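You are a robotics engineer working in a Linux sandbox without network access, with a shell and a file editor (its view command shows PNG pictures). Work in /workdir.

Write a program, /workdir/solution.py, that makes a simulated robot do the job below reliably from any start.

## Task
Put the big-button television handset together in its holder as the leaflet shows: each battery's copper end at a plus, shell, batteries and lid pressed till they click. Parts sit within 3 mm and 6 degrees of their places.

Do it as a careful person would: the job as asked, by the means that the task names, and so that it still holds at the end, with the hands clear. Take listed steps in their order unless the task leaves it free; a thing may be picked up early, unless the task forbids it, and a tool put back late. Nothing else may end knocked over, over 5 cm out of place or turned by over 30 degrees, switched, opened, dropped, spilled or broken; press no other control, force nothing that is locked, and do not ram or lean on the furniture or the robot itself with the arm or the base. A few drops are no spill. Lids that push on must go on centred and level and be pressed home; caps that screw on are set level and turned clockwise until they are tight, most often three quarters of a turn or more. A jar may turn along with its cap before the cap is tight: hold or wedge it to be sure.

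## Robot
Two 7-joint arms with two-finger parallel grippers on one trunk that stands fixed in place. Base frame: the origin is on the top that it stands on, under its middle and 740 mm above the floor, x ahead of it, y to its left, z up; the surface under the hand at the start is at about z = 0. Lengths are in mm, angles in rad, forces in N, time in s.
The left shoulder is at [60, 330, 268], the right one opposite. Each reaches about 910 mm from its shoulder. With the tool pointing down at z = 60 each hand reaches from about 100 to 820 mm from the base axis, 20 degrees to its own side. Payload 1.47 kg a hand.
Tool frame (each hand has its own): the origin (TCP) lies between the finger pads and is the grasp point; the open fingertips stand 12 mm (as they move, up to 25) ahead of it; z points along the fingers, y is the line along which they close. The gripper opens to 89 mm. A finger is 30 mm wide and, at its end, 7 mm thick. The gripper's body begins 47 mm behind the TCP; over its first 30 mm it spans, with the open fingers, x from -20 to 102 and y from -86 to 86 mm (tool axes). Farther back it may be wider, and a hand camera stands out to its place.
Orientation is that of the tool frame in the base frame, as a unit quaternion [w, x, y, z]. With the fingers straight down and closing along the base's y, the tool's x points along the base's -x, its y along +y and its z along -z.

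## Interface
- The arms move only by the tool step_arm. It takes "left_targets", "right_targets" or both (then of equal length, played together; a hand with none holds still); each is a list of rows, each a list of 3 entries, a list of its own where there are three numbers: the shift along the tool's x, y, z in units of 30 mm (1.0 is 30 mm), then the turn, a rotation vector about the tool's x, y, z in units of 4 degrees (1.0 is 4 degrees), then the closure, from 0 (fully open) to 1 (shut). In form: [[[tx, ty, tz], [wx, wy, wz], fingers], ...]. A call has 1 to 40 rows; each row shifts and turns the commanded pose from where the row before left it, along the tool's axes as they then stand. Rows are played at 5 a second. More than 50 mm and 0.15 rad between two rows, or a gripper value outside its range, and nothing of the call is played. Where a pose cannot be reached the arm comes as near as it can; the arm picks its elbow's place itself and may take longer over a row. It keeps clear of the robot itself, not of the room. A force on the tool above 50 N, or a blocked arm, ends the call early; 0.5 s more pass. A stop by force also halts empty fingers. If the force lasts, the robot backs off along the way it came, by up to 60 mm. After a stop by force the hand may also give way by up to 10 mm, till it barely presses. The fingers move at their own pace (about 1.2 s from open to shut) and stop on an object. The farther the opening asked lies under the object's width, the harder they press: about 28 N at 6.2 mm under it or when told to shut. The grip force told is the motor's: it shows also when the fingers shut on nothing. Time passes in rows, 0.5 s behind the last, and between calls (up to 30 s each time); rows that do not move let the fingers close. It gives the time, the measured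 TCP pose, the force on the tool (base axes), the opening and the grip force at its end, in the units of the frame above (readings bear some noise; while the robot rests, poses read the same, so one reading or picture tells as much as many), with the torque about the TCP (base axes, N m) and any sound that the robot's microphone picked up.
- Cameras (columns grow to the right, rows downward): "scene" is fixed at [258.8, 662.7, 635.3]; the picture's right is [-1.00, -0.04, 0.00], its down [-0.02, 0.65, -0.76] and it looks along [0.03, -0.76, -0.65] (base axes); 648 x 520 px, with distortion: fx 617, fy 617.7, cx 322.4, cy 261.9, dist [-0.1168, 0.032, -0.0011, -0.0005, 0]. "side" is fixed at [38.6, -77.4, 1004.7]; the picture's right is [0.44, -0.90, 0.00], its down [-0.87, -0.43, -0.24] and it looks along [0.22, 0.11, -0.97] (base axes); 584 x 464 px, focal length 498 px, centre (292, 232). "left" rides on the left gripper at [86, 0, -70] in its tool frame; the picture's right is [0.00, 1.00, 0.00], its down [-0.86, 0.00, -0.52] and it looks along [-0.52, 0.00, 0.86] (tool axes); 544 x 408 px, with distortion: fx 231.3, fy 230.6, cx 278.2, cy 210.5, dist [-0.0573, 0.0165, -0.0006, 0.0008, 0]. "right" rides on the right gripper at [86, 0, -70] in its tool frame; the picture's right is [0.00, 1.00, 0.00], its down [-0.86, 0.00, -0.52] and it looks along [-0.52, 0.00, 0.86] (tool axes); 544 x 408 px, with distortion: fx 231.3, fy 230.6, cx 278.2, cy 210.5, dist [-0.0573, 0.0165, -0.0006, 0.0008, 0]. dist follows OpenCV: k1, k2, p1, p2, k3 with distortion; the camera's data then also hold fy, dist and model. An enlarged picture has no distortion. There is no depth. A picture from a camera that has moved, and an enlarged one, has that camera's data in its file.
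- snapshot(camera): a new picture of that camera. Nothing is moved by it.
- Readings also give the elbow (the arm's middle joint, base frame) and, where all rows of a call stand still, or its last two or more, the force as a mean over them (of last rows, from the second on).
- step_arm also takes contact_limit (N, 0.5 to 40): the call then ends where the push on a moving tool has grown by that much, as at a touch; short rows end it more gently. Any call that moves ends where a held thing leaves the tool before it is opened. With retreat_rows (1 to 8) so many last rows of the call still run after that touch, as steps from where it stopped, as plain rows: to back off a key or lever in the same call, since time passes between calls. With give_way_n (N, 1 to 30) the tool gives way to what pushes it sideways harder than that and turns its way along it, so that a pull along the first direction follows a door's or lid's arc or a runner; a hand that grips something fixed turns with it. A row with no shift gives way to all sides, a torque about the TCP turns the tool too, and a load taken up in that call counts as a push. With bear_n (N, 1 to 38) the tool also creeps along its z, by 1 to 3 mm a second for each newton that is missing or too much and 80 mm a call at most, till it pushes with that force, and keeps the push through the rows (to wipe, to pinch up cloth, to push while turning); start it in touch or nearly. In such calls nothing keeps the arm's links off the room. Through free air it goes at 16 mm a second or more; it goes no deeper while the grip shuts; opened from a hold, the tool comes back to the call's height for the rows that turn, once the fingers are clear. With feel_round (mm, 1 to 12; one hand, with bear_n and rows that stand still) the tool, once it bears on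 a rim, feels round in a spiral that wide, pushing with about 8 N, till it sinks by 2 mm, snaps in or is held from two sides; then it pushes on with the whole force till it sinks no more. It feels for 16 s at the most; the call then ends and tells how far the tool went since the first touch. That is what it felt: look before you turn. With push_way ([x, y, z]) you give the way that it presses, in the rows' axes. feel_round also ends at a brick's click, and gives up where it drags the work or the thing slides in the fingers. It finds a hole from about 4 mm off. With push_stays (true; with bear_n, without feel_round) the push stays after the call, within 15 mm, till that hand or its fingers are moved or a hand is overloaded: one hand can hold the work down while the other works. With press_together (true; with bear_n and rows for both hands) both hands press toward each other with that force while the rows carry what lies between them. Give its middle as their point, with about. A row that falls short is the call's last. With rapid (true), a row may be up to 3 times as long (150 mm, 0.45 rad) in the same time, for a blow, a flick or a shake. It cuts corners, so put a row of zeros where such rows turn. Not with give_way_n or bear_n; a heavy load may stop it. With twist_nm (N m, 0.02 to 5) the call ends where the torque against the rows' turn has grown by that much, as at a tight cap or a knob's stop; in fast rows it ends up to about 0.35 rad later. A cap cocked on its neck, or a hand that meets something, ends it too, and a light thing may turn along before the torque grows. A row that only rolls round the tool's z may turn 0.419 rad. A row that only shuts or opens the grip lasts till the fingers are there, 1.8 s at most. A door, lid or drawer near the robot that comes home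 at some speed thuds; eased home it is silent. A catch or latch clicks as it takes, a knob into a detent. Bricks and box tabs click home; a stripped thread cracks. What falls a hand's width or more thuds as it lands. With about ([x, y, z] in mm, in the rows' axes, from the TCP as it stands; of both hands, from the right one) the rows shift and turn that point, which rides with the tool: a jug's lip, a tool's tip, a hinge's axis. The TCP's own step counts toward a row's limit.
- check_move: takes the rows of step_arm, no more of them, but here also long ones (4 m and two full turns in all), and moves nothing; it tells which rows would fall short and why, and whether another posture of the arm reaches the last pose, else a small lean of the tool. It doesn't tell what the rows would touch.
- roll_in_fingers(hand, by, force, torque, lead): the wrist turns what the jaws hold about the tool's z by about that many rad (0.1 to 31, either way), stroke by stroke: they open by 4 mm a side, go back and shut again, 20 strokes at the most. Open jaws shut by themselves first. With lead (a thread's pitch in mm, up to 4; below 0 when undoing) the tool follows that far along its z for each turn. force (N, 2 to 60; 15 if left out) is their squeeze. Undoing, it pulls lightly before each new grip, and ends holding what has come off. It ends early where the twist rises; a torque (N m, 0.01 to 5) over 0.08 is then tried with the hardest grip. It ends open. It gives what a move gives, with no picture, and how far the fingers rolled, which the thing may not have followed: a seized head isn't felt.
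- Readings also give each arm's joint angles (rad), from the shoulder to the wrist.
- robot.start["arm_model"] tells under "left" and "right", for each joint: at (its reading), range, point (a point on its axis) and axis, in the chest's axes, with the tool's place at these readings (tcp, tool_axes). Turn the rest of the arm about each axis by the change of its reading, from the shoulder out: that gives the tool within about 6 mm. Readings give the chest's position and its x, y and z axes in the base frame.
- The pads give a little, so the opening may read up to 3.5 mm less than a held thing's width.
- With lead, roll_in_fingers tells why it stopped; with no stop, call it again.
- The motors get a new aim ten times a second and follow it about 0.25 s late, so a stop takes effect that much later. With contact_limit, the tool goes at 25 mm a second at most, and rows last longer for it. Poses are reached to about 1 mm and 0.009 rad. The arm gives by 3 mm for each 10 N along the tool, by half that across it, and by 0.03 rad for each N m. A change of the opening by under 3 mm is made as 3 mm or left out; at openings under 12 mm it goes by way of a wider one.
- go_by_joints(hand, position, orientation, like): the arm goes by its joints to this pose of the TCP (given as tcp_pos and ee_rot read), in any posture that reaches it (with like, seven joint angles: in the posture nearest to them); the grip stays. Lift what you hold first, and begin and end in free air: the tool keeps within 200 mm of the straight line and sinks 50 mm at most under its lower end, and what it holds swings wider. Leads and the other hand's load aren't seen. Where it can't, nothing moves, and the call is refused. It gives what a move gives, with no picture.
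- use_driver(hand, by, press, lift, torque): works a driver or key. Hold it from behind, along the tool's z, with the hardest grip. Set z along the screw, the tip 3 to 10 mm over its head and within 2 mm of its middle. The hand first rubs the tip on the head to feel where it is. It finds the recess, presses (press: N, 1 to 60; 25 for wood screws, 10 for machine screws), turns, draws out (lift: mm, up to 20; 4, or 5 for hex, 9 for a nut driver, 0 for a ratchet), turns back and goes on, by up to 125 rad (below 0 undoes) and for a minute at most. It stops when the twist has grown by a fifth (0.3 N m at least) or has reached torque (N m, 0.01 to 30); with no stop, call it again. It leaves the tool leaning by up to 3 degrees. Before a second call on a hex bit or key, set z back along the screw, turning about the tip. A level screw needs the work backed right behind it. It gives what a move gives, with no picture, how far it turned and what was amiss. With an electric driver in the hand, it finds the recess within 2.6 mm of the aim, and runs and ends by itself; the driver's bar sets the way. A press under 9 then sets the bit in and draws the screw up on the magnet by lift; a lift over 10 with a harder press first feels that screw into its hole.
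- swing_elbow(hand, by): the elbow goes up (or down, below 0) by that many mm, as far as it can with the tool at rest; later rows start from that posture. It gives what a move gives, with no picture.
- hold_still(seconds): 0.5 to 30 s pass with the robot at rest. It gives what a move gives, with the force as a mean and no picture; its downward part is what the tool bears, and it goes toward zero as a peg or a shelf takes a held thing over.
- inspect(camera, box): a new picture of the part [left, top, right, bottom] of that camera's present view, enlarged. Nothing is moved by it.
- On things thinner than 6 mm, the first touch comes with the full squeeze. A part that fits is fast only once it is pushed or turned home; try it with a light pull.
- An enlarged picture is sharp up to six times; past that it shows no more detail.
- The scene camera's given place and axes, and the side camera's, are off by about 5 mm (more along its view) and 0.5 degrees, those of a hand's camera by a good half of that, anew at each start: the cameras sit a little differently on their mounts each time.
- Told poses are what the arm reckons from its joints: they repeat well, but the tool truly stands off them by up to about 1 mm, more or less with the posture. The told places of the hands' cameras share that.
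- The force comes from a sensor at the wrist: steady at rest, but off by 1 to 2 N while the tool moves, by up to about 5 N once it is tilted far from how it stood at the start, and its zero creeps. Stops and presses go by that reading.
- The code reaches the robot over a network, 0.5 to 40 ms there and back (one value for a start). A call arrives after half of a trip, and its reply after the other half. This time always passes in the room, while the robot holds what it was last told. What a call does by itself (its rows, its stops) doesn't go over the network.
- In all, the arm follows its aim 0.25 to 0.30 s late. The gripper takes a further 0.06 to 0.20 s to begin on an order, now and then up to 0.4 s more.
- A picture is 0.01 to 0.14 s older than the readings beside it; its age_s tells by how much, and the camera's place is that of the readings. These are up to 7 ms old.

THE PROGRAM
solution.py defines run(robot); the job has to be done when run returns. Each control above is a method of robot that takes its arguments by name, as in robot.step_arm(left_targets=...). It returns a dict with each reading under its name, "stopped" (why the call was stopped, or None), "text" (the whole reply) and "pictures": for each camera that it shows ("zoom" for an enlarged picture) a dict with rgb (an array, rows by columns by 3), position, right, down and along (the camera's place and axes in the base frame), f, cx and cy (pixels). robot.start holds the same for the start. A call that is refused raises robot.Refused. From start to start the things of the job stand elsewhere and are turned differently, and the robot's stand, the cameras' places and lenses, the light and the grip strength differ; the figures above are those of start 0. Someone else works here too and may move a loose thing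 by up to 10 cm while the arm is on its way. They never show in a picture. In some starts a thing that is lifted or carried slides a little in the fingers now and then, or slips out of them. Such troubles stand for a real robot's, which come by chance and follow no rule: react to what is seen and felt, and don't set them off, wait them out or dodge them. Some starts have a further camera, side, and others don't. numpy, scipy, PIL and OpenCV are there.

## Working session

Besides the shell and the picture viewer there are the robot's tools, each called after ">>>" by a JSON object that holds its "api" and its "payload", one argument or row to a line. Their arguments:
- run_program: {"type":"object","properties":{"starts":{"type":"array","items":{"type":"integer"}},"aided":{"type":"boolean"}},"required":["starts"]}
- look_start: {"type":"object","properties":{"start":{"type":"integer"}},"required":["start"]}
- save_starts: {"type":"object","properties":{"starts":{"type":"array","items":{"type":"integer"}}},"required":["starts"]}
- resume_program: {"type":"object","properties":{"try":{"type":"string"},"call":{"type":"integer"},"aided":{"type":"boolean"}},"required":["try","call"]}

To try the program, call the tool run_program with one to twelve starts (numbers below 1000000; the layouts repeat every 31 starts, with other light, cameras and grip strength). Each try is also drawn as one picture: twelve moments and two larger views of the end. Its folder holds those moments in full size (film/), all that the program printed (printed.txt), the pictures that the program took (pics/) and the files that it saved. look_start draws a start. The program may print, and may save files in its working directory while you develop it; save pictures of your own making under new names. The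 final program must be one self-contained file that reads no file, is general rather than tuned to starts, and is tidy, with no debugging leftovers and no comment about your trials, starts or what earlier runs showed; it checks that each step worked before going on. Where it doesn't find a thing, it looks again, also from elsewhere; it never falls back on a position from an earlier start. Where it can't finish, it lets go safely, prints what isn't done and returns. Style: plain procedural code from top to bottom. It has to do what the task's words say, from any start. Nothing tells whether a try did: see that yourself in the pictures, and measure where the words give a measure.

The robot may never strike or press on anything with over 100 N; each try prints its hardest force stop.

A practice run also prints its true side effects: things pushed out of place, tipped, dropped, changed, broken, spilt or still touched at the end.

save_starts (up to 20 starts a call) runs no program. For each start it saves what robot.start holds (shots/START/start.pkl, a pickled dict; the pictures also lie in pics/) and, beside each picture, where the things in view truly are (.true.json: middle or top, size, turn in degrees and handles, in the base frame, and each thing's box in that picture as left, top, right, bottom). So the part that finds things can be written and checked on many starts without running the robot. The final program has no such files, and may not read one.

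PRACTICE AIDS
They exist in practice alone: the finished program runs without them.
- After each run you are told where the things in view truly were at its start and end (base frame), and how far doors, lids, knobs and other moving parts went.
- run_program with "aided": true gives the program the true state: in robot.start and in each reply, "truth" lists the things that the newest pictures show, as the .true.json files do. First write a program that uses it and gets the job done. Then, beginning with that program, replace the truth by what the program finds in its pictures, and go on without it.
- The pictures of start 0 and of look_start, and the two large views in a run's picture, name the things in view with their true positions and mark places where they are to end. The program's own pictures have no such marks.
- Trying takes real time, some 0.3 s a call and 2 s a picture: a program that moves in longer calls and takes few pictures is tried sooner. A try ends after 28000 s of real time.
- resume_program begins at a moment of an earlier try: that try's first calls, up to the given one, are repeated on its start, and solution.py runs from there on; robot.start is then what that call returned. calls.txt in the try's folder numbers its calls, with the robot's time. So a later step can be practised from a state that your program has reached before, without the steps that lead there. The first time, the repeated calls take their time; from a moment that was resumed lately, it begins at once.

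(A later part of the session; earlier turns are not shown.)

>>> {"api": "run_program", "payload": {
  "starts": [279,280,281,282,283,284,285,286,287,288,289,290]
}}

```text
start 279: the program ran to its end; ended at 426 s after 339 calls; force stops 0; side effects: none; picture: runs/117_start279/film.png
truly, at the start (base frame, mm): round button middle [478.0, 65.0, 8.0], turned 172.0 degrees; rocker button middle [356.0, 202.0, 8.0], turned -58.0 degrees; rocker button middle [412.0, 118.0, 8.0], turned 179.0 degrees; big round button middle [332.0, 151.0, 8.0], turned -110.0 degrees; square button middle [454.0, 213.0, 8.0], turned 127.0 degrees; square button middle [253.0, 35.0, 8.0], turned 92.0 degrees; square button middle [239.0, 149.0, 8.0], turned -70.0 degrees; square button middle [251.0, 0.0, 8.0], turned -167.0 degrees; circuit board middle [461.0, -56.0, 17.0], turned -89.0 degrees; handset back shell middle [168.0, -37.0, 10.0], turned -109.0 degrees; copper-ended battery middle [199.0, -187.0, 5.0], turned -44.0 degrees; copper-ended battery middle [237.0, -294.0, 5.0], turned 53.0 degrees; battery lid middle [411.0, -214.0, 18.0], turned -91.0 degrees; battery rest middle [361.0, -213.0, 9.0], turned -91.0 degrees; router middle [574.0, -338.0, 80.0], turned -90.0 degrees; video plug middle [408.0, -353.0, 6.0], turned -90.0 degrees
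truly, at the end (base frame, mm): round button middle [366.0, -113.0, 19.0], turned 178.0 degrees; rocker button middle [368.0, -80.0, 19.0], turned -90.0 degrees; rocker button middle [343.0, -80.0, 19.0], turned 90.0 degrees; big round button middle [355.0, -42.0, 19.0], turned -90.0 degrees; square button middle [368.0, -10.0, 19.0], turned 90.0 degrees; square button middle [343.0, -10.0, 19.0], turned 90.0 degrees; square button middle [368.0, 18.0, 19.0], turned -90.0 degrees; square button middle [343.0, 18.0, 19.0], turned -180.0 degrees; circuit board middle [355.0, -40.0, 32.0], turned -90.0 degrees; handset back shell middle [355.0, -40.0, 33.0], turned -90.0 degrees; copper-ended battery middle [362.0, 9.0, 37.0], turned 90.0 degrees; copper-ended battery middle [348.0, 9.0, 37.0], turned -90.0 degrees; battery lid middle [355.0, 9.0, 44.0], turned -90.0 degrees; network plug middle [410.0, -523.0, 7.0], turned -90.0 degrees; video lead middle [294.0, -405.0, 3.0]
loca down The handset is put together.

start 280: the program ran to its end; ended at 402 s after 305 calls; force stops 0; side effects: none; picture: runs/117_start280/film.png
truly, at the start (base frame, mm): round button middle [410.0, 248.0, 8.0], turned -117.0 degrees; rocker button middle [245.0, 257.0, 8.0], turned -148.0 degrees; rocker button middle [300.0, 310.0, 8.0], turned 121.0 degrees; big round button middle [244.0, 161.0, 8.0], turned -111.0 degrees; square button middle [464.0, 381.0, 8.0], turned 116.0 degrees; square button middle [359.0, 202.0, 8.0], turned -145.0 degrees; square button middle [472.0, 194.0, 8.0], turned 67.0 degrees; square button middle [423.0, 163.0, 8.0], turned -39.0 degrees; circuit board middle [452.0, 35.0, 17.0], turned -90.0 degrees; handset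 back shell middle [127.0, 144.0, 10.0], turned -77.0 degrees; copper-ended battery middle [311.0, -144.0, 13.0], turned -106.0 degrees; copper-ended battery middle [266.0, -57.0, 5.0], turned 157.0 degrees; battery lid middle [416.0, -174.0, 18.0], turned -106.0 degrees; handset front shell middle [355.0, 60.0, 24.0], turned -90.0 degrees; handset leaflet middle [610.0, 55.0, 133.0], turned -90.0 degrees; ribbed rest middle [452.0, 35.0, 6.0], turned -90.0 degrees
truly, at the end (base frame, mm): round button middle [366.0, -13.0, 19.0], turned -89.0 degrees; rocker button middle [343.0, 20.0, 19.0], turned 90.0 degrees; rocker button middle [368.0, 20.0, 19.0], turned 90.0 degrees; big round button middle [355.0, 58.0, 19.0], turned -89.0 degrees; square button middle [368.0, 90.0, 19.0], turned 90.0 degrees; square button middle [342.0, 90.0, 19.0], turned -180.0 degrees; square button middle [368.0, 118.0, 19.0], turned 89.0 degrees; square button middle [343.0, 118.0, 19.0], turned -92.0 degrees; circuit board middle [356.0, 60.0, 32.0], turned -90.0 degrees; handset back shell middle [355.0, 60.0, 33.0], turned -90.0 degrees; copper-ended battery middle [348.0, 109.0, 37.0], turned -90.0 degrees; copper-ended battery middle [362.0, 109.0, 37.0], turned 91.0 degrees; battery lid middle [355.0, 109.0, 43.0], turned -90.0 degrees
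The handset is put together.

start 281: the program ran to its end; ended at 400 s after 306 calls; force stops 0; side effects: none; picture: runs/117_start281/film.png
truly, at the start (base frame, mm): round button middle [454.0, 145.0, 8.0], turned 14.0 degrees; rocker button middle [191.0, 158.0, 8.0], turned -78.0 degrees; rocker button middle [410.0, 200.0, 8.0], turned -99.0 degrees; big round button middle [249.0, 50.0, 8.0], turned -96.0 degrees; square button middle [333.0, 224.0, 8.0], turned 122.0 degrees; square button middle [171.0, 61.0, 8.0], turned -119.0 degrees; square button middle [320.0, 161.0, 8.0], turned 109.0 degrees; square button middle [487.0, 105.0, 8.0], turned -105.0 degrees; circuit board middle [474.0, -20.0, 17.0], turned -86.0 degrees; handset back shell middle [183.0, -101.0, 10.0], turned 105.0 degrees; copper-ended battery middle [337.0, -322.0, 5.0], turned -55.0 degrees; copper-ended battery middle [363.0, -216.0, 13.0], turned -100.0 degrees; battery lid middle [427.0, -228.0, 18.0], turned -100.0 degrees; battery rest middle [378.0, -219.0, 9.0], turned -100.0 degrees; handset leaflet middle [620.0, -30.0, 133.0], turned -89.0 degrees; router middle [574.0, -338.0, 80.0], turned -90.0 degrees
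truly, at the end (base frame, mm): round button middle [366.0, -112.0, 19.0], turned 2.0 degrees; rocker button middle [367.0, -80.0, 19.0], turned -90.0 degrees; rocker button middle [342.0, -79.0, 19.0], turned -90.0 degrees; big round button middle [355.0, -42.0, 19.0], turned -90.0 degrees; square button middle [367.0, -9.0, 19.0], turned 90.0 degrees; square button middle [342.0, -10.0, 19.0], turned -180.0 degrees; square button middle [367.0, 19.0, 19.0], turned 90.0 degrees; square button middle [343.0, 19.0, 19.0], turned -90.0 degrees; circuit board middle [355.0, -40.0, 32.0], turned -90.0 degrees; handset back shell middle [355.0, -39.0, 33.0], turned -90.0 degrees; copper-ended battery middle [362.0, 10.0, 37.0], turned 90.0 degrees; copper-ended battery middle [348.0, 10.0, 37.0], turned -90.0 degrees; battery lid middle [355.0, 10.0, 44.0], turned -89.0 degrees; network plug middle [410.0, -523.0, 7.0], turned -90.0 degrees; video lead middle [294.0, -405.0, 3.0]
The handset is put together.

start 282: the program ran to its end; ended at 350 s after 293 calls; force stops 0; side effects: none; picture: runs/117_start282/film.png
truly, at the start (base frame, mm): round button middle [453.0, 143.0, 8.0], turned -138.0 degrees; rocker button middle [200.0, 164.0, 8.0], turned 74.0 degrees; rocker button middle [272.0, 175.0, 8.0], turned -100.0 degrees; big round button middle [316.0, 148.0, 8.0], turned -75.0 degrees; square button middle [443.0, 186.0, 8.0], turned -13.0 degrees; square button middle [221.0, 81.0, 8.0], turned 86.0 degrees; square button middle [375.0, 238.0, 8.0], turned -139.0 degrees; square button middle [273.0, 118.0, 8.0], turned -111.0 degrees; circuit board middle [469.0, -42.0, 17.0], turned -89.0 degrees; handset back shell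 middle [152.0, -64.0, 10.0], turned -110.0 degrees; copper-ended battery middle [281.0, -273.0, 12.0], turned 105.0 degrees; copper-ended battery middle [376.0, -307.0, 5.0], turned 151.0 degrees; battery lid middle [390.0, -206.0, 18.0], turned -78.0 degrees; ribbed rest middle [469.0, -42.0, 6.0], turned -89.0 degrees; handset front shell middle [355.0, -40.0, 24.0], turned -90.0 degrees; handset leaflet middle [618.0, 5.0, 133.0], turned -93.0 degrees
truly, at the end (base frame, mm): round button middle [366.0, -112.0, 19.0], turned -179.0 degrees; rocker button middle [368.0, -79.0, 19.0], turned 90.0 degrees; rocker button middle [342.0, -79.0, 19.0], turned -89.0 degrees; big round button middle [355.0, -41.0, 19.0], turned -90.0 degrees; square button middle [368.0, -9.0, 19.0], turned 0.0 degrees; square button middle [342.0, -9.0, 19.0], turned 90.0 degrees; square button middle [368.0, 19.0, 19.0], turned -180.0 degrees; square button middle [342.0, 19.0, 19.0], turned -90.0 degrees; circuit board middle [355.0, -39.0, 32.0], turned -90.0 degrees; handset back shell middle [355.0, -39.0, 33.0], turned -90.0 degrees; copper-ended battery middle [348.0, 9.0, 37.0], turned -90.0 degrees; copper-ended battery middle [362.0, 10.0, 37.0], turned 90.0 degrees; battery lid middle [355.0, 10.0, 43.0], turned -90.0 degrees; network plug middle [410.0, -523.0, 7.0], turned -90.0 degrees; video lead middle [293.0, -405.0, 3.0]
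The handset is put together.

start 283: the program ran to its end; ended at 429 s after 328 calls; force stops 0; side effects: none; picture: runs/117_start283/film.png
truly, at the start (base frame, mm): round button middle [493.0, 177.0, 8.0], turned 77.0 degrees; rocker button middle [109.0, 140.0, 8.0], turned 158.0 degrees; rocker button middle [421.0, 149.0, 8.0], turned 25.0 degrees; big round button middle [324.0, 117.0, 8.0], turned -79.0 degrees; square button middle [462.0, 251.0, 8.0], turned -61.0 degrees; square button middle [274.0, 179.0, 8.0], turned -23.0 degrees; square button middle [234.0, 176.0, 8.0], turned -28.0 degrees; square button middle [389.0, 88.0, 8.0], turned 91.0 degrees; circuit board middle [461.0, -25.0, 17.0], turned -84.0 degrees; handset back shell middle [205.0, 10.0, 10.0], turned -132.0 degrees; copper-ended battery middle [332.0, -276.0, 11.0], turned -94.0 degrees; copper-ended battery middle [440.0, -292.0, 5.0], turned 174.0 degrees; battery lid middle [464.0, -227.0, 18.0], turned -89.0 degrees; battery rest middle [414.0, -228.0, 9.0], turned -89.0 degrees; handset front shell middle [355.0, -40.0, 24.0], turned -90.0 degrees; router middle [574.0, -338.0, 80.0], turned -90.0 degrees
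truly, at the end (base frame, mm): round button middle [367.0, -112.0, 19.0], turned 91.0 degrees; rocker button middle [368.0, -79.0, 19.0], turned 90.0 degrees; rocker button middle [343.0, -79.0, 19.0], turned 90.0 degrees; big round button middle [355.0, -41.0, 19.0], turned -90.0 degrees; square button middle [368.0, -9.0, 19.0], turned -90.0 degrees; square button middle [343.0, -9.0, 19.0], turned 0.0 degrees; square button middle [368.0, 19.0, 19.0], turned 0.0 degrees; square button middle [343.0, 19.0, 19.0], turned 90.0 degrees; circuit board middle [355.0, -40.0, 32.0], turned -90.0 degrees; handset back shell middle [356.0, -39.0, 33.0], turned -90.0 degrees; copper-ended battery middle [363.0, 10.0, 37.0], turned 90.0 degrees; copper-ended battery middle [348.0, 10.0, 37.0], turned -90.0 degrees; battery lid middle [356.0, 10.0, 44.0], turned -90.0 degrees; network plug middle [410.0, -523.0, 7.0], turned -90.0 degrees; video lead middle [294.0, -405.0, 3.0]
down The handset is put together.

start 284: the program ran to its end; ended at 491 s after 338 calls; force stops 0; side effects: none; picture: runs/117_start284/film.png
truly, at the start (base frame, mm): round button middle [469.0, 128.0, 8.0], turned 22.0 degrees; rocker button middle [301.0, 256.0, 8.0], turned -100.0 degrees; rocker button middle [412.0, 170.0, 8.0], turned -113.0 degrees; big round button middle [326.0, 131.0, 8.0], turned -78.0 degrees; square button middle [526.0, 174.0, 8.0], turned 92.0 degrees; square button middle [281.0, 123.0, 8.0], turned 178.0 degrees; square button middle [368.0, 245.0, 8.0], turned 16.0 degrees; square button middle [402.0, 120.0, 8.0], turned 109.0 degrees; circuit board middle [458.0, -19.0, 17.0], turned -91.0 degrees; handset back shell middle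 [158.0, 20.0, 10.0], turned 82.0 degrees; copper-ended battery middle [230.0, -254.0, 13.0], turned -88.0 degrees; copper-ended battery middle [297.0, -264.0, 13.0], turned -82.0 degrees; battery lid middle [361.0, -256.0, 18.0], turned -82.0 degrees; handset leaflet middle [609.0, -66.0, 133.0], turned -88.0 degrees; handset front shell middle [355.0, -40.0, 24.0], turned -90.0 degrees; router middle [574.0, -338.0, 80.0], turned -90.0 degrees
truly, at the end (base frame, mm): round button middle [366.0, -114.0, 19.0], turned 2.0 degrees; rocker button middle [367.0, -80.0, 19.0], turned -90.0 degrees; rocker button middle [342.0, -80.0, 19.0], turned -90.0 degrees; big round button middle [355.0, -42.0, 19.0], turned -89.0 degrees; square button middle [368.0, -10.0, 19.0], turned 90.0 degrees; square button middle [343.0, -11.0, 19.0], turned 180.0 degrees; square button middle [368.0, 18.0, 19.0], turned -1.0 degrees; square button middle [343.0, 18.0, 19.0], turned 90.0 degrees; circuit board middle [355.0, -41.0, 32.0], turned -90.0 degrees; handset back shell middle [355.0, -40.0, 33.0], turned -90.0 degrees; copper-ended battery middle [348.0, 9.0, 37.0], turned -90.0 degrees; copper-ended battery middle [363.0, 9.0, 37.0], turned 89.0 degrees; battery lid middle [356.0, 9.0, 43.0], turned -90.0 degrees; network plug middle [410.0, -523.0, 7.0], turned -90.0 degrees; video lead middle [293.0, -405.0, 3.0]
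gras gras down The handset is put together.

start 285: the program ran to its end; ended at 440 s after 349 calls; force stops 0; side effects: none; picture: runs/117_start285/film.png
truly, at the start (base frame, mm): round button middle [471.0, 88.0, 8.0], turned -99.0 degrees; rocker button middle [324.0, 180.0, 8.0], turned 44.0 degrees; rocker button middle [401.0, 234.0, 8.0], turned 13.0 degrees; big round button middle [336.0, 124.0, 8.0], turned 126.0 degrees; square button middle [472.0, 178.0, 8.0], turned 139.0 degrees; square button middle [211.0, 110.0, 8.0], turned -126.0 degrees; square button middle [303.0, 269.0, 8.0], turned -101.0 degrees; square button middle [413.0, 175.0, 8.0], turned -33.0 degrees; circuit board middle [471.0, -51.0, 17.0], turned -91.0 degrees; handset back shell middle [205.0, -32.0, 10.0], turned 73.0 degrees; copper-ended battery middle [243.0, -230.0, 5.0], turned 18.0 degrees; copper-ended battery middle [310.0, -265.0, 13.0], turned -73.0 degrees; battery lid middle [371.0, -246.0, 18.0], turned -73.0 degrees; router middle [574.0, -338.0, 80.0], turned -90.0 degrees; handset leaflet middle [620.0, -45.0, 133.0], turned -92.0 degrees; ribbed rest middle [471.0, -51.0, 6.0], turned -91.0 degrees
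truly, at the end (base frame, mm): round button middle [366.0, -112.0, 19.0], turned -90.0 degrees; rocker button middle [368.0, -80.0, 19.0], turned 90.0 degrees; rocker button middle [342.0, -79.0, 19.0], turned -90.0 degrees; big round button middle [355.0, -42.0, 19.0], turned 90.0 degrees; square button middle [368.0, -9.0, 19.0], turned 90.0 degrees; square button middle [342.0, -10.0, 19.0], turned -180.0 degrees; square button middle [367.0, 18.0, 19.0], turned -90.0 degrees; square button middle [342.0, 18.0, 19.0], turned -2.0 degrees; circuit board middle [355.0, -40.0, 32.0], turned -90.0 degrees; handset back shell middle [355.0, -39.0, 33.0], turned -90.0 degrees; copper-ended battery middle [347.0, 10.0, 37.0], turned -90.0 degrees; copper-ended battery middle [362.0, 10.0, 37.0], turned 91.0 degrees; battery lid middle [355.0, 10.0, 43.0], turned -90.0 degrees; video lead middle [294.0, -405.0, 3.0]
gras gras down The handset is put together.

start 286: the program ran to its end; ended at 338 s after 288 calls; force stops 0; side effects: none; picture: runs/117_start286/film.png
truly, at the start (base frame, mm): round button middle [397.0, 164.0, 8.0], turned 164.0 degrees; rocker button middle [241.0, 182.0, 8.0], turned -87.0 degrees; rocker button middle [465.0, 161.0, 8.0], turned -121.0 degrees; big round button middle [301.0, 102.0, 8.0], turned -75.0 degrees; square button middle [346.0, 282.0, 8.0], turned 91.0 degrees; square button middle [286.0, 185.0, 8.0], turned -68.0 degrees; square button middle [230.0, 98.0, 8.0], turned -93.0 degrees; square button middle [277.0, 20.0, 8.0], turned -106.0 degrees; circuit board middle [438.0, -3.0, 17.0], turned -91.0 degrees; handset back shell middle [150.0, -63.0, 10.0], turned -62.0 degrees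; copper-ended battery middle [273.0, -112.0, 5.0], turned 12.0 degrees; copper-ended battery middle [296.0, -315.0, 10.0], turned 81.0 degrees; battery lid middle [359.0, -279.0, 18.0], turned -103.0 degrees; handset leaflet middle [609.0, -64.0, 133.0], turned -89.0 degrees; handset front shell middle [355.0, -40.0, 24.0], turned -90.0 degrees; router middle [574.0, -338.0, 80.0], turned -90.0 degrees
truly, at the end (base frame, mm): round button middle [367.0, -113.0, 19.0], turned 178.0 degrees; rocker button middle [368.0, -79.0, 19.0], turned -90.0 degrees; rocker button middle [343.0, -80.0, 19.0], turned -89.0 degrees; big round button middle [355.0, -41.0, 19.0], turned -91.0 degrees; square button middle [368.0, -9.0, 19.0], turned 90.0 degrees; square button middle [343.0, -9.0, 19.0], turned -90.0 degrees; square button middle [368.0, 19.0, 19.0], turned -91.0 degrees; square button middle [343.0, 18.0, 19.0], turned -90.0 degrees; circuit board middle [355.0, -39.0, 32.0], turned -90.0 degrees; handset back shell middle [356.0, -39.0, 33.0], turned -90.0 degrees; copper-ended battery middle [349.0, 10.0, 37.0], turned -90.0 degrees; copper-ended battery middle [363.0, 10.0, 37.0], turned 90.0 degrees; battery lid middle [356.0, 10.0, 43.0], turned -90.0 degrees; network plug middle [410.0, -523.0, 7.0], turned -90.0 degrees; video lead middle [294.0, -405.0, 3.0]
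The handset is put together.

start 287: the program ran to its end; ended at 517 s after 378 calls; force stops 0; side effects: none; picture: runs/117_start287/film.png
truly, at the start (base frame, mm): round button middle [477.0, 231.0, 8.0], turned -91.0 degrees; rocker button middle [221.0, 202.0, 8.0], turned -123.0 degrees; rocker button middle [265.0, 279.0, 8.0], turned -64.0 degrees; big round button middle [242.0, 142.0, 8.0], turned -58.0 degrees; square button middle [426.0, 262.0, 8.0], turned -82.0 degrees; square button middle [283.0, 66.0, 8.0], turned -39.0 degrees; square button middle [397.0, 219.0, 8.0], turned -52.0 degrees; square button middle [318.0, 229.0, 8.0], turned 37.0 degrees; circuit board middle [445.0, 47.0, 17.0], turned -91.0 degrees; handset back shell middle [139.0, 91.0, 10.0], turned -93.0 degrees; copper-ended battery middle [257.0, -49.0, 5.0], turned 151.0 degrees; copper-ended battery middle [364.0, -165.0, 13.0], turned -83.0 degrees; battery lid middle [428.0, -157.0, 18.0], turned -83.0 degrees; router middle [574.0, -238.0, 80.0], turned -90.0 degrees; handset leaflet middle [607.0, 95.0, 133.0], turned -91.0 degrees; battery rest middle [378.0, -163.0, 9.0], turned -83.0 degrees
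truly, at the end (base frame, mm): round button middle [365.0, -14.0, 19.0], turned -89.0 degrees; rocker button middle [342.0, 20.0, 19.0], turned -90.0 degrees; rocker button middle [367.0, 20.0, 19.0], turned -90.0 degrees; big round button middle [354.0, 58.0, 19.0], turned -90.0 degrees; square button middle [366.0, 90.0, 19.0], turned -90.0 degrees; square button middle [341.0, 90.0, 19.0], turned 0.0 degrees; square button middle [367.0, 118.0, 19.0], turned -89.0 degrees; square button middle [342.0, 118.0, 19.0], turned 0.0 degrees; circuit board middle [354.0, 60.0, 32.0], turned -90.0 degrees; handset back shell middle [354.0, 60.0, 33.0], turned -90.0 degrees; copper-ended battery middle [347.0, 109.0, 37.0], turned -90.0 degrees; copper-ended battery middle [362.0, 109.0, 37.0], turned 90.0 degrees; battery lid middle [354.0, 109.0, 43.0], turned -90.0 degrees
gras sits down loca The handset is put together.

start 288: the program ran to its end; ended at 509 s after 364 calls; force stops 0; side effects: none; picture: runs/117_start288/film.png
truly, at the start (base frame, mm): round button middle [406.0, 141.0, 8.0], turned -125.0 degrees; rocker button middle [227.0, 164.0, 8.0], turned 42.0 degrees; rocker button middle [277.0, 129.0, 8.0], turned -32.0 degrees; big round button middle [452.0, 65.0, 8.0], turned -114.0 degrees; square button middle [440.0, 210.0, 8.0], turned 95.0 degrees; square button middle [252.0, 74.0, 8.0], turned -79.0 degrees; square button middle [385.0, 101.0, 8.0], turned -82.0 degrees; square button middle [344.0, 114.0, 8.0], turned 160.0 degrees; circuit board middle [449.0, -94.0, 17.0], turned -84.0 degrees; handset back shell middle [176.0, -35.0, 10.0], turned -24.0 degrees; copper-ended battery middle [168.0, -246.0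, 5.0], turned -105.0 degrees; copper-ended battery middle [294.0, -228.0, 13.0], turned -90.0 degrees; battery lid middle [360.0, -216.0, 18.0], turned -97.0 degrees; router middle [574.0, -338.0, 80.0], turned -90.0 degrees; battery rest middle [310.0, -210.0, 9.0], turned -97.0 degrees; handset leaflet middle [616.0, -65.0, 133.0], turned -89.0 degrees
truly, at the end (base frame, mm): round button middle [365.0, -112.0, 19.0], turned -179.0 degrees; rocker button middle [342.0, -80.0, 19.0], turned 90.0 degrees; rocker button middle [367.0, -79.0, 19.0], turned -91.0 degrees; big round button middle [354.0, -41.0, 19.0], turned -92.0 degrees; square button middle [367.0, -9.0, 19.0], turned 90.0 degrees; square button middle [342.0, -9.0, 19.0], turned -89.0 degrees; square button middle [367.0, 19.0, 19.0], turned -89.0 degrees; square button middle [342.0, 19.0, 19.0], turned 180.0 degrees; circuit board middle [354.0, -39.0, 32.0], turned -90.0 degrees; handset back shell middle [354.0, -39.0, 33.0], turned -90.0 degrees; copper-ended battery middle [362.0, 10.0, 37.0], turned 90.0 degrees; copper-ended battery middle [347.0, 10.0, 37.0], turned -90.0 degrees; battery lid middle [354.0, 10.0, 43.0], turned -90.0 degrees; network plug middle [410.0, -523.0, 7.0], turned -90.0 degrees; video lead middle [294.0, -405.0, 3.0]
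sits down gras down show down The handset is put together.

start 289: the program ran to its end; ended at 583 s after 413 calls; force stops 0; side effects: none; picture: runs/117_start289/film.png
truly, at the start (base frame, mm): round button middle [346.0, 118.0, 8.0], turned -113.0 degrees; rocker button middle [222.0, 160.0, 8.0], turned -161.0 degrees; rocker button middle [434.0, 254.0, 8.0], turned 134.0 degrees; big round button middle [288.0, 128.0, 8.0], turned -87.0 degrees; square button middle [443.0, 201.0, 8.0], turned 90.0 degrees; square button middle [287.0, 86.0, 8.0], turned 41.0 degrees; square button middle [343.0, 260.0, 8.0], turned -17.0 degrees; square button middle [370.0, 162.0, 8.0], turned 175.0 degrees; circuit board middle [449.0, -56.0, 17.0], turned -95.0 degrees; handset back shell middle [216.0, -51.0, 10.0], turned -63.0 degrees; copper-ended battery middle [263.0, -238.0, 13.0], turned -96.0 degrees; copper-ended battery middle [312.0, -180.0, 5.0], turned -166.0 degrees; battery lid middle [372.0, -249.0, 18.0], turned -96.0 degrees; handset leaflet middle [609.0, -55.0, 133.0], turned -90.0 degrees; handset front shell middle [355.0, -40.0, 24.0], turned -90.0 degrees; router middle [574.0, -338.0, 80.0], turned -90.0 degrees
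truly, at the end (base frame, mm): round button middle [367.0, -114.0, 19.0], turned -98.0 degrees; rocker button middle [368.0, -81.0, 19.0], turned -90.0 degrees; rocker button middle [343.0, -81.0, 19.0], turned 90.0 degrees; big round button middle [355.0, -43.0, 19.0], turned -90.0 degrees; square button middle [368.0, -11.0, 19.0], turned 90.0 degrees; square button middle [343.0, -11.0, 19.0], turned 0.0 degrees; square button middle [368.0, 17.0, 19.0], turned -90.0 degrees; square button middle [343.0, 17.0, 19.0], turned -180.0 degrees; circuit board middle [356.0, -41.0, 32.0], turned -90.0 degrees; handset back shell middle [356.0, -40.0, 33.0], turned -90.0 degrees; copper-ended battery middle [363.0, 9.0, 37.0], turned 90.0 degrees; copper-ended battery middle [348.0, 9.0, 37.0], turned -90.0 degrees; battery lid middle [356.0, 9.0, 43.0], turned -90.0 degrees; network plug middle [410.0, -523.0, 7.0], turned -90.0 degrees; video lead middle [294.0, -405.0, 3.0]
sits down lowe down The handset is put together.

start 290: the program ran to its end; ended at 1655 s after 987 calls; force stops 0; side effects: none; picture: runs/117_start290/film.png
truly, at the start (base frame, mm): round button middle [368.0, 218.0, 8.0], turned 91.0 degrees; rocker button middle [240.0, 249.0, 8.0], turned 108.0 degrees; rocker button middle [434.0, 287.0, 8.0], turned 23.0 degrees; big round button middle [267.0, 187.0, 8.0], turned -65.0 degrees; square button middle [439.0, 220.0, 8.0], turned 68.0 degrees; square button middle [333.0, 205.0, 8.0], turned -25.0 degrees; square button middle [207.0, 178.0, 8.0], turned 85.0 degrees; square button middle [351.0, 146.0, 8.0], turned 57.0 degrees; circuit board middle [408.0, 38.0, 17.0], turned -95.0 degrees; handset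 back shell middle [160.0, 40.0, 10.0], turned -68.0 degrees; copper-ended battery middle [174.0, -127.0, 5.0], turned 167.0 degrees; copper-ended battery middle [290.0, -175.0, 13.0], turned -90.0 degrees; battery lid middle [355.0, -175.0, 18.0], turned -90.0 degrees; handset leaflet middle [572.0, -4.0, 133.0], turned -90.0 degrees; handset front shell middle [305.0, 10.0, 24.0], turned -90.0 degrees; ribbed rest middle [408.0, 38.0, 6.0], turned -95.0 degrees
truly, at the end (base frame, mm): round button middle [317.0, -63.0, 19.0], turned 93.0 degrees; rocker button middle [318.0, -30.0, 19.0], turned 90.0 degrees; rocker button middle [293.0, -30.0, 19.0], turned 90.0 degrees; big round button middle [305.0, 8.0, 19.0], turned -89.0 degrees; square button middle [318.0, 40.0, 19.0], turned 90.0 degrees; square button middle [292.0, 40.0, 19.0], turned -90.0 degrees; square button middle [317.0, 68.0, 19.0], turned 90.0 degrees; square button middle [292.0, 68.0, 19.0], turned 0.0 degrees; circuit board middle [305.0, 10.0, 32.0], turned -90.0 degrees; handset back shell middle [305.0, 10.0, 33.0], turned -90.0 degrees; copper-ended battery middle [298.0, 59.0, 37.0], turned -90.0 degrees; copper-ended battery middle [312.0, 60.0, 37.0], turned 90.0 degrees; battery lid middle [323.0, 60.0, 43.0], turned -89.0 degrees; receiver middle [524.0, -645.0, 45.0], turned -90.0 degrees
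down show down sits down show down loca down show down lowe down show loca gras lowe down lowe down lowe down show down show down show down show down show down show down show down show Stopped: the battery lid would not go in. Not fitted: battery lid
```

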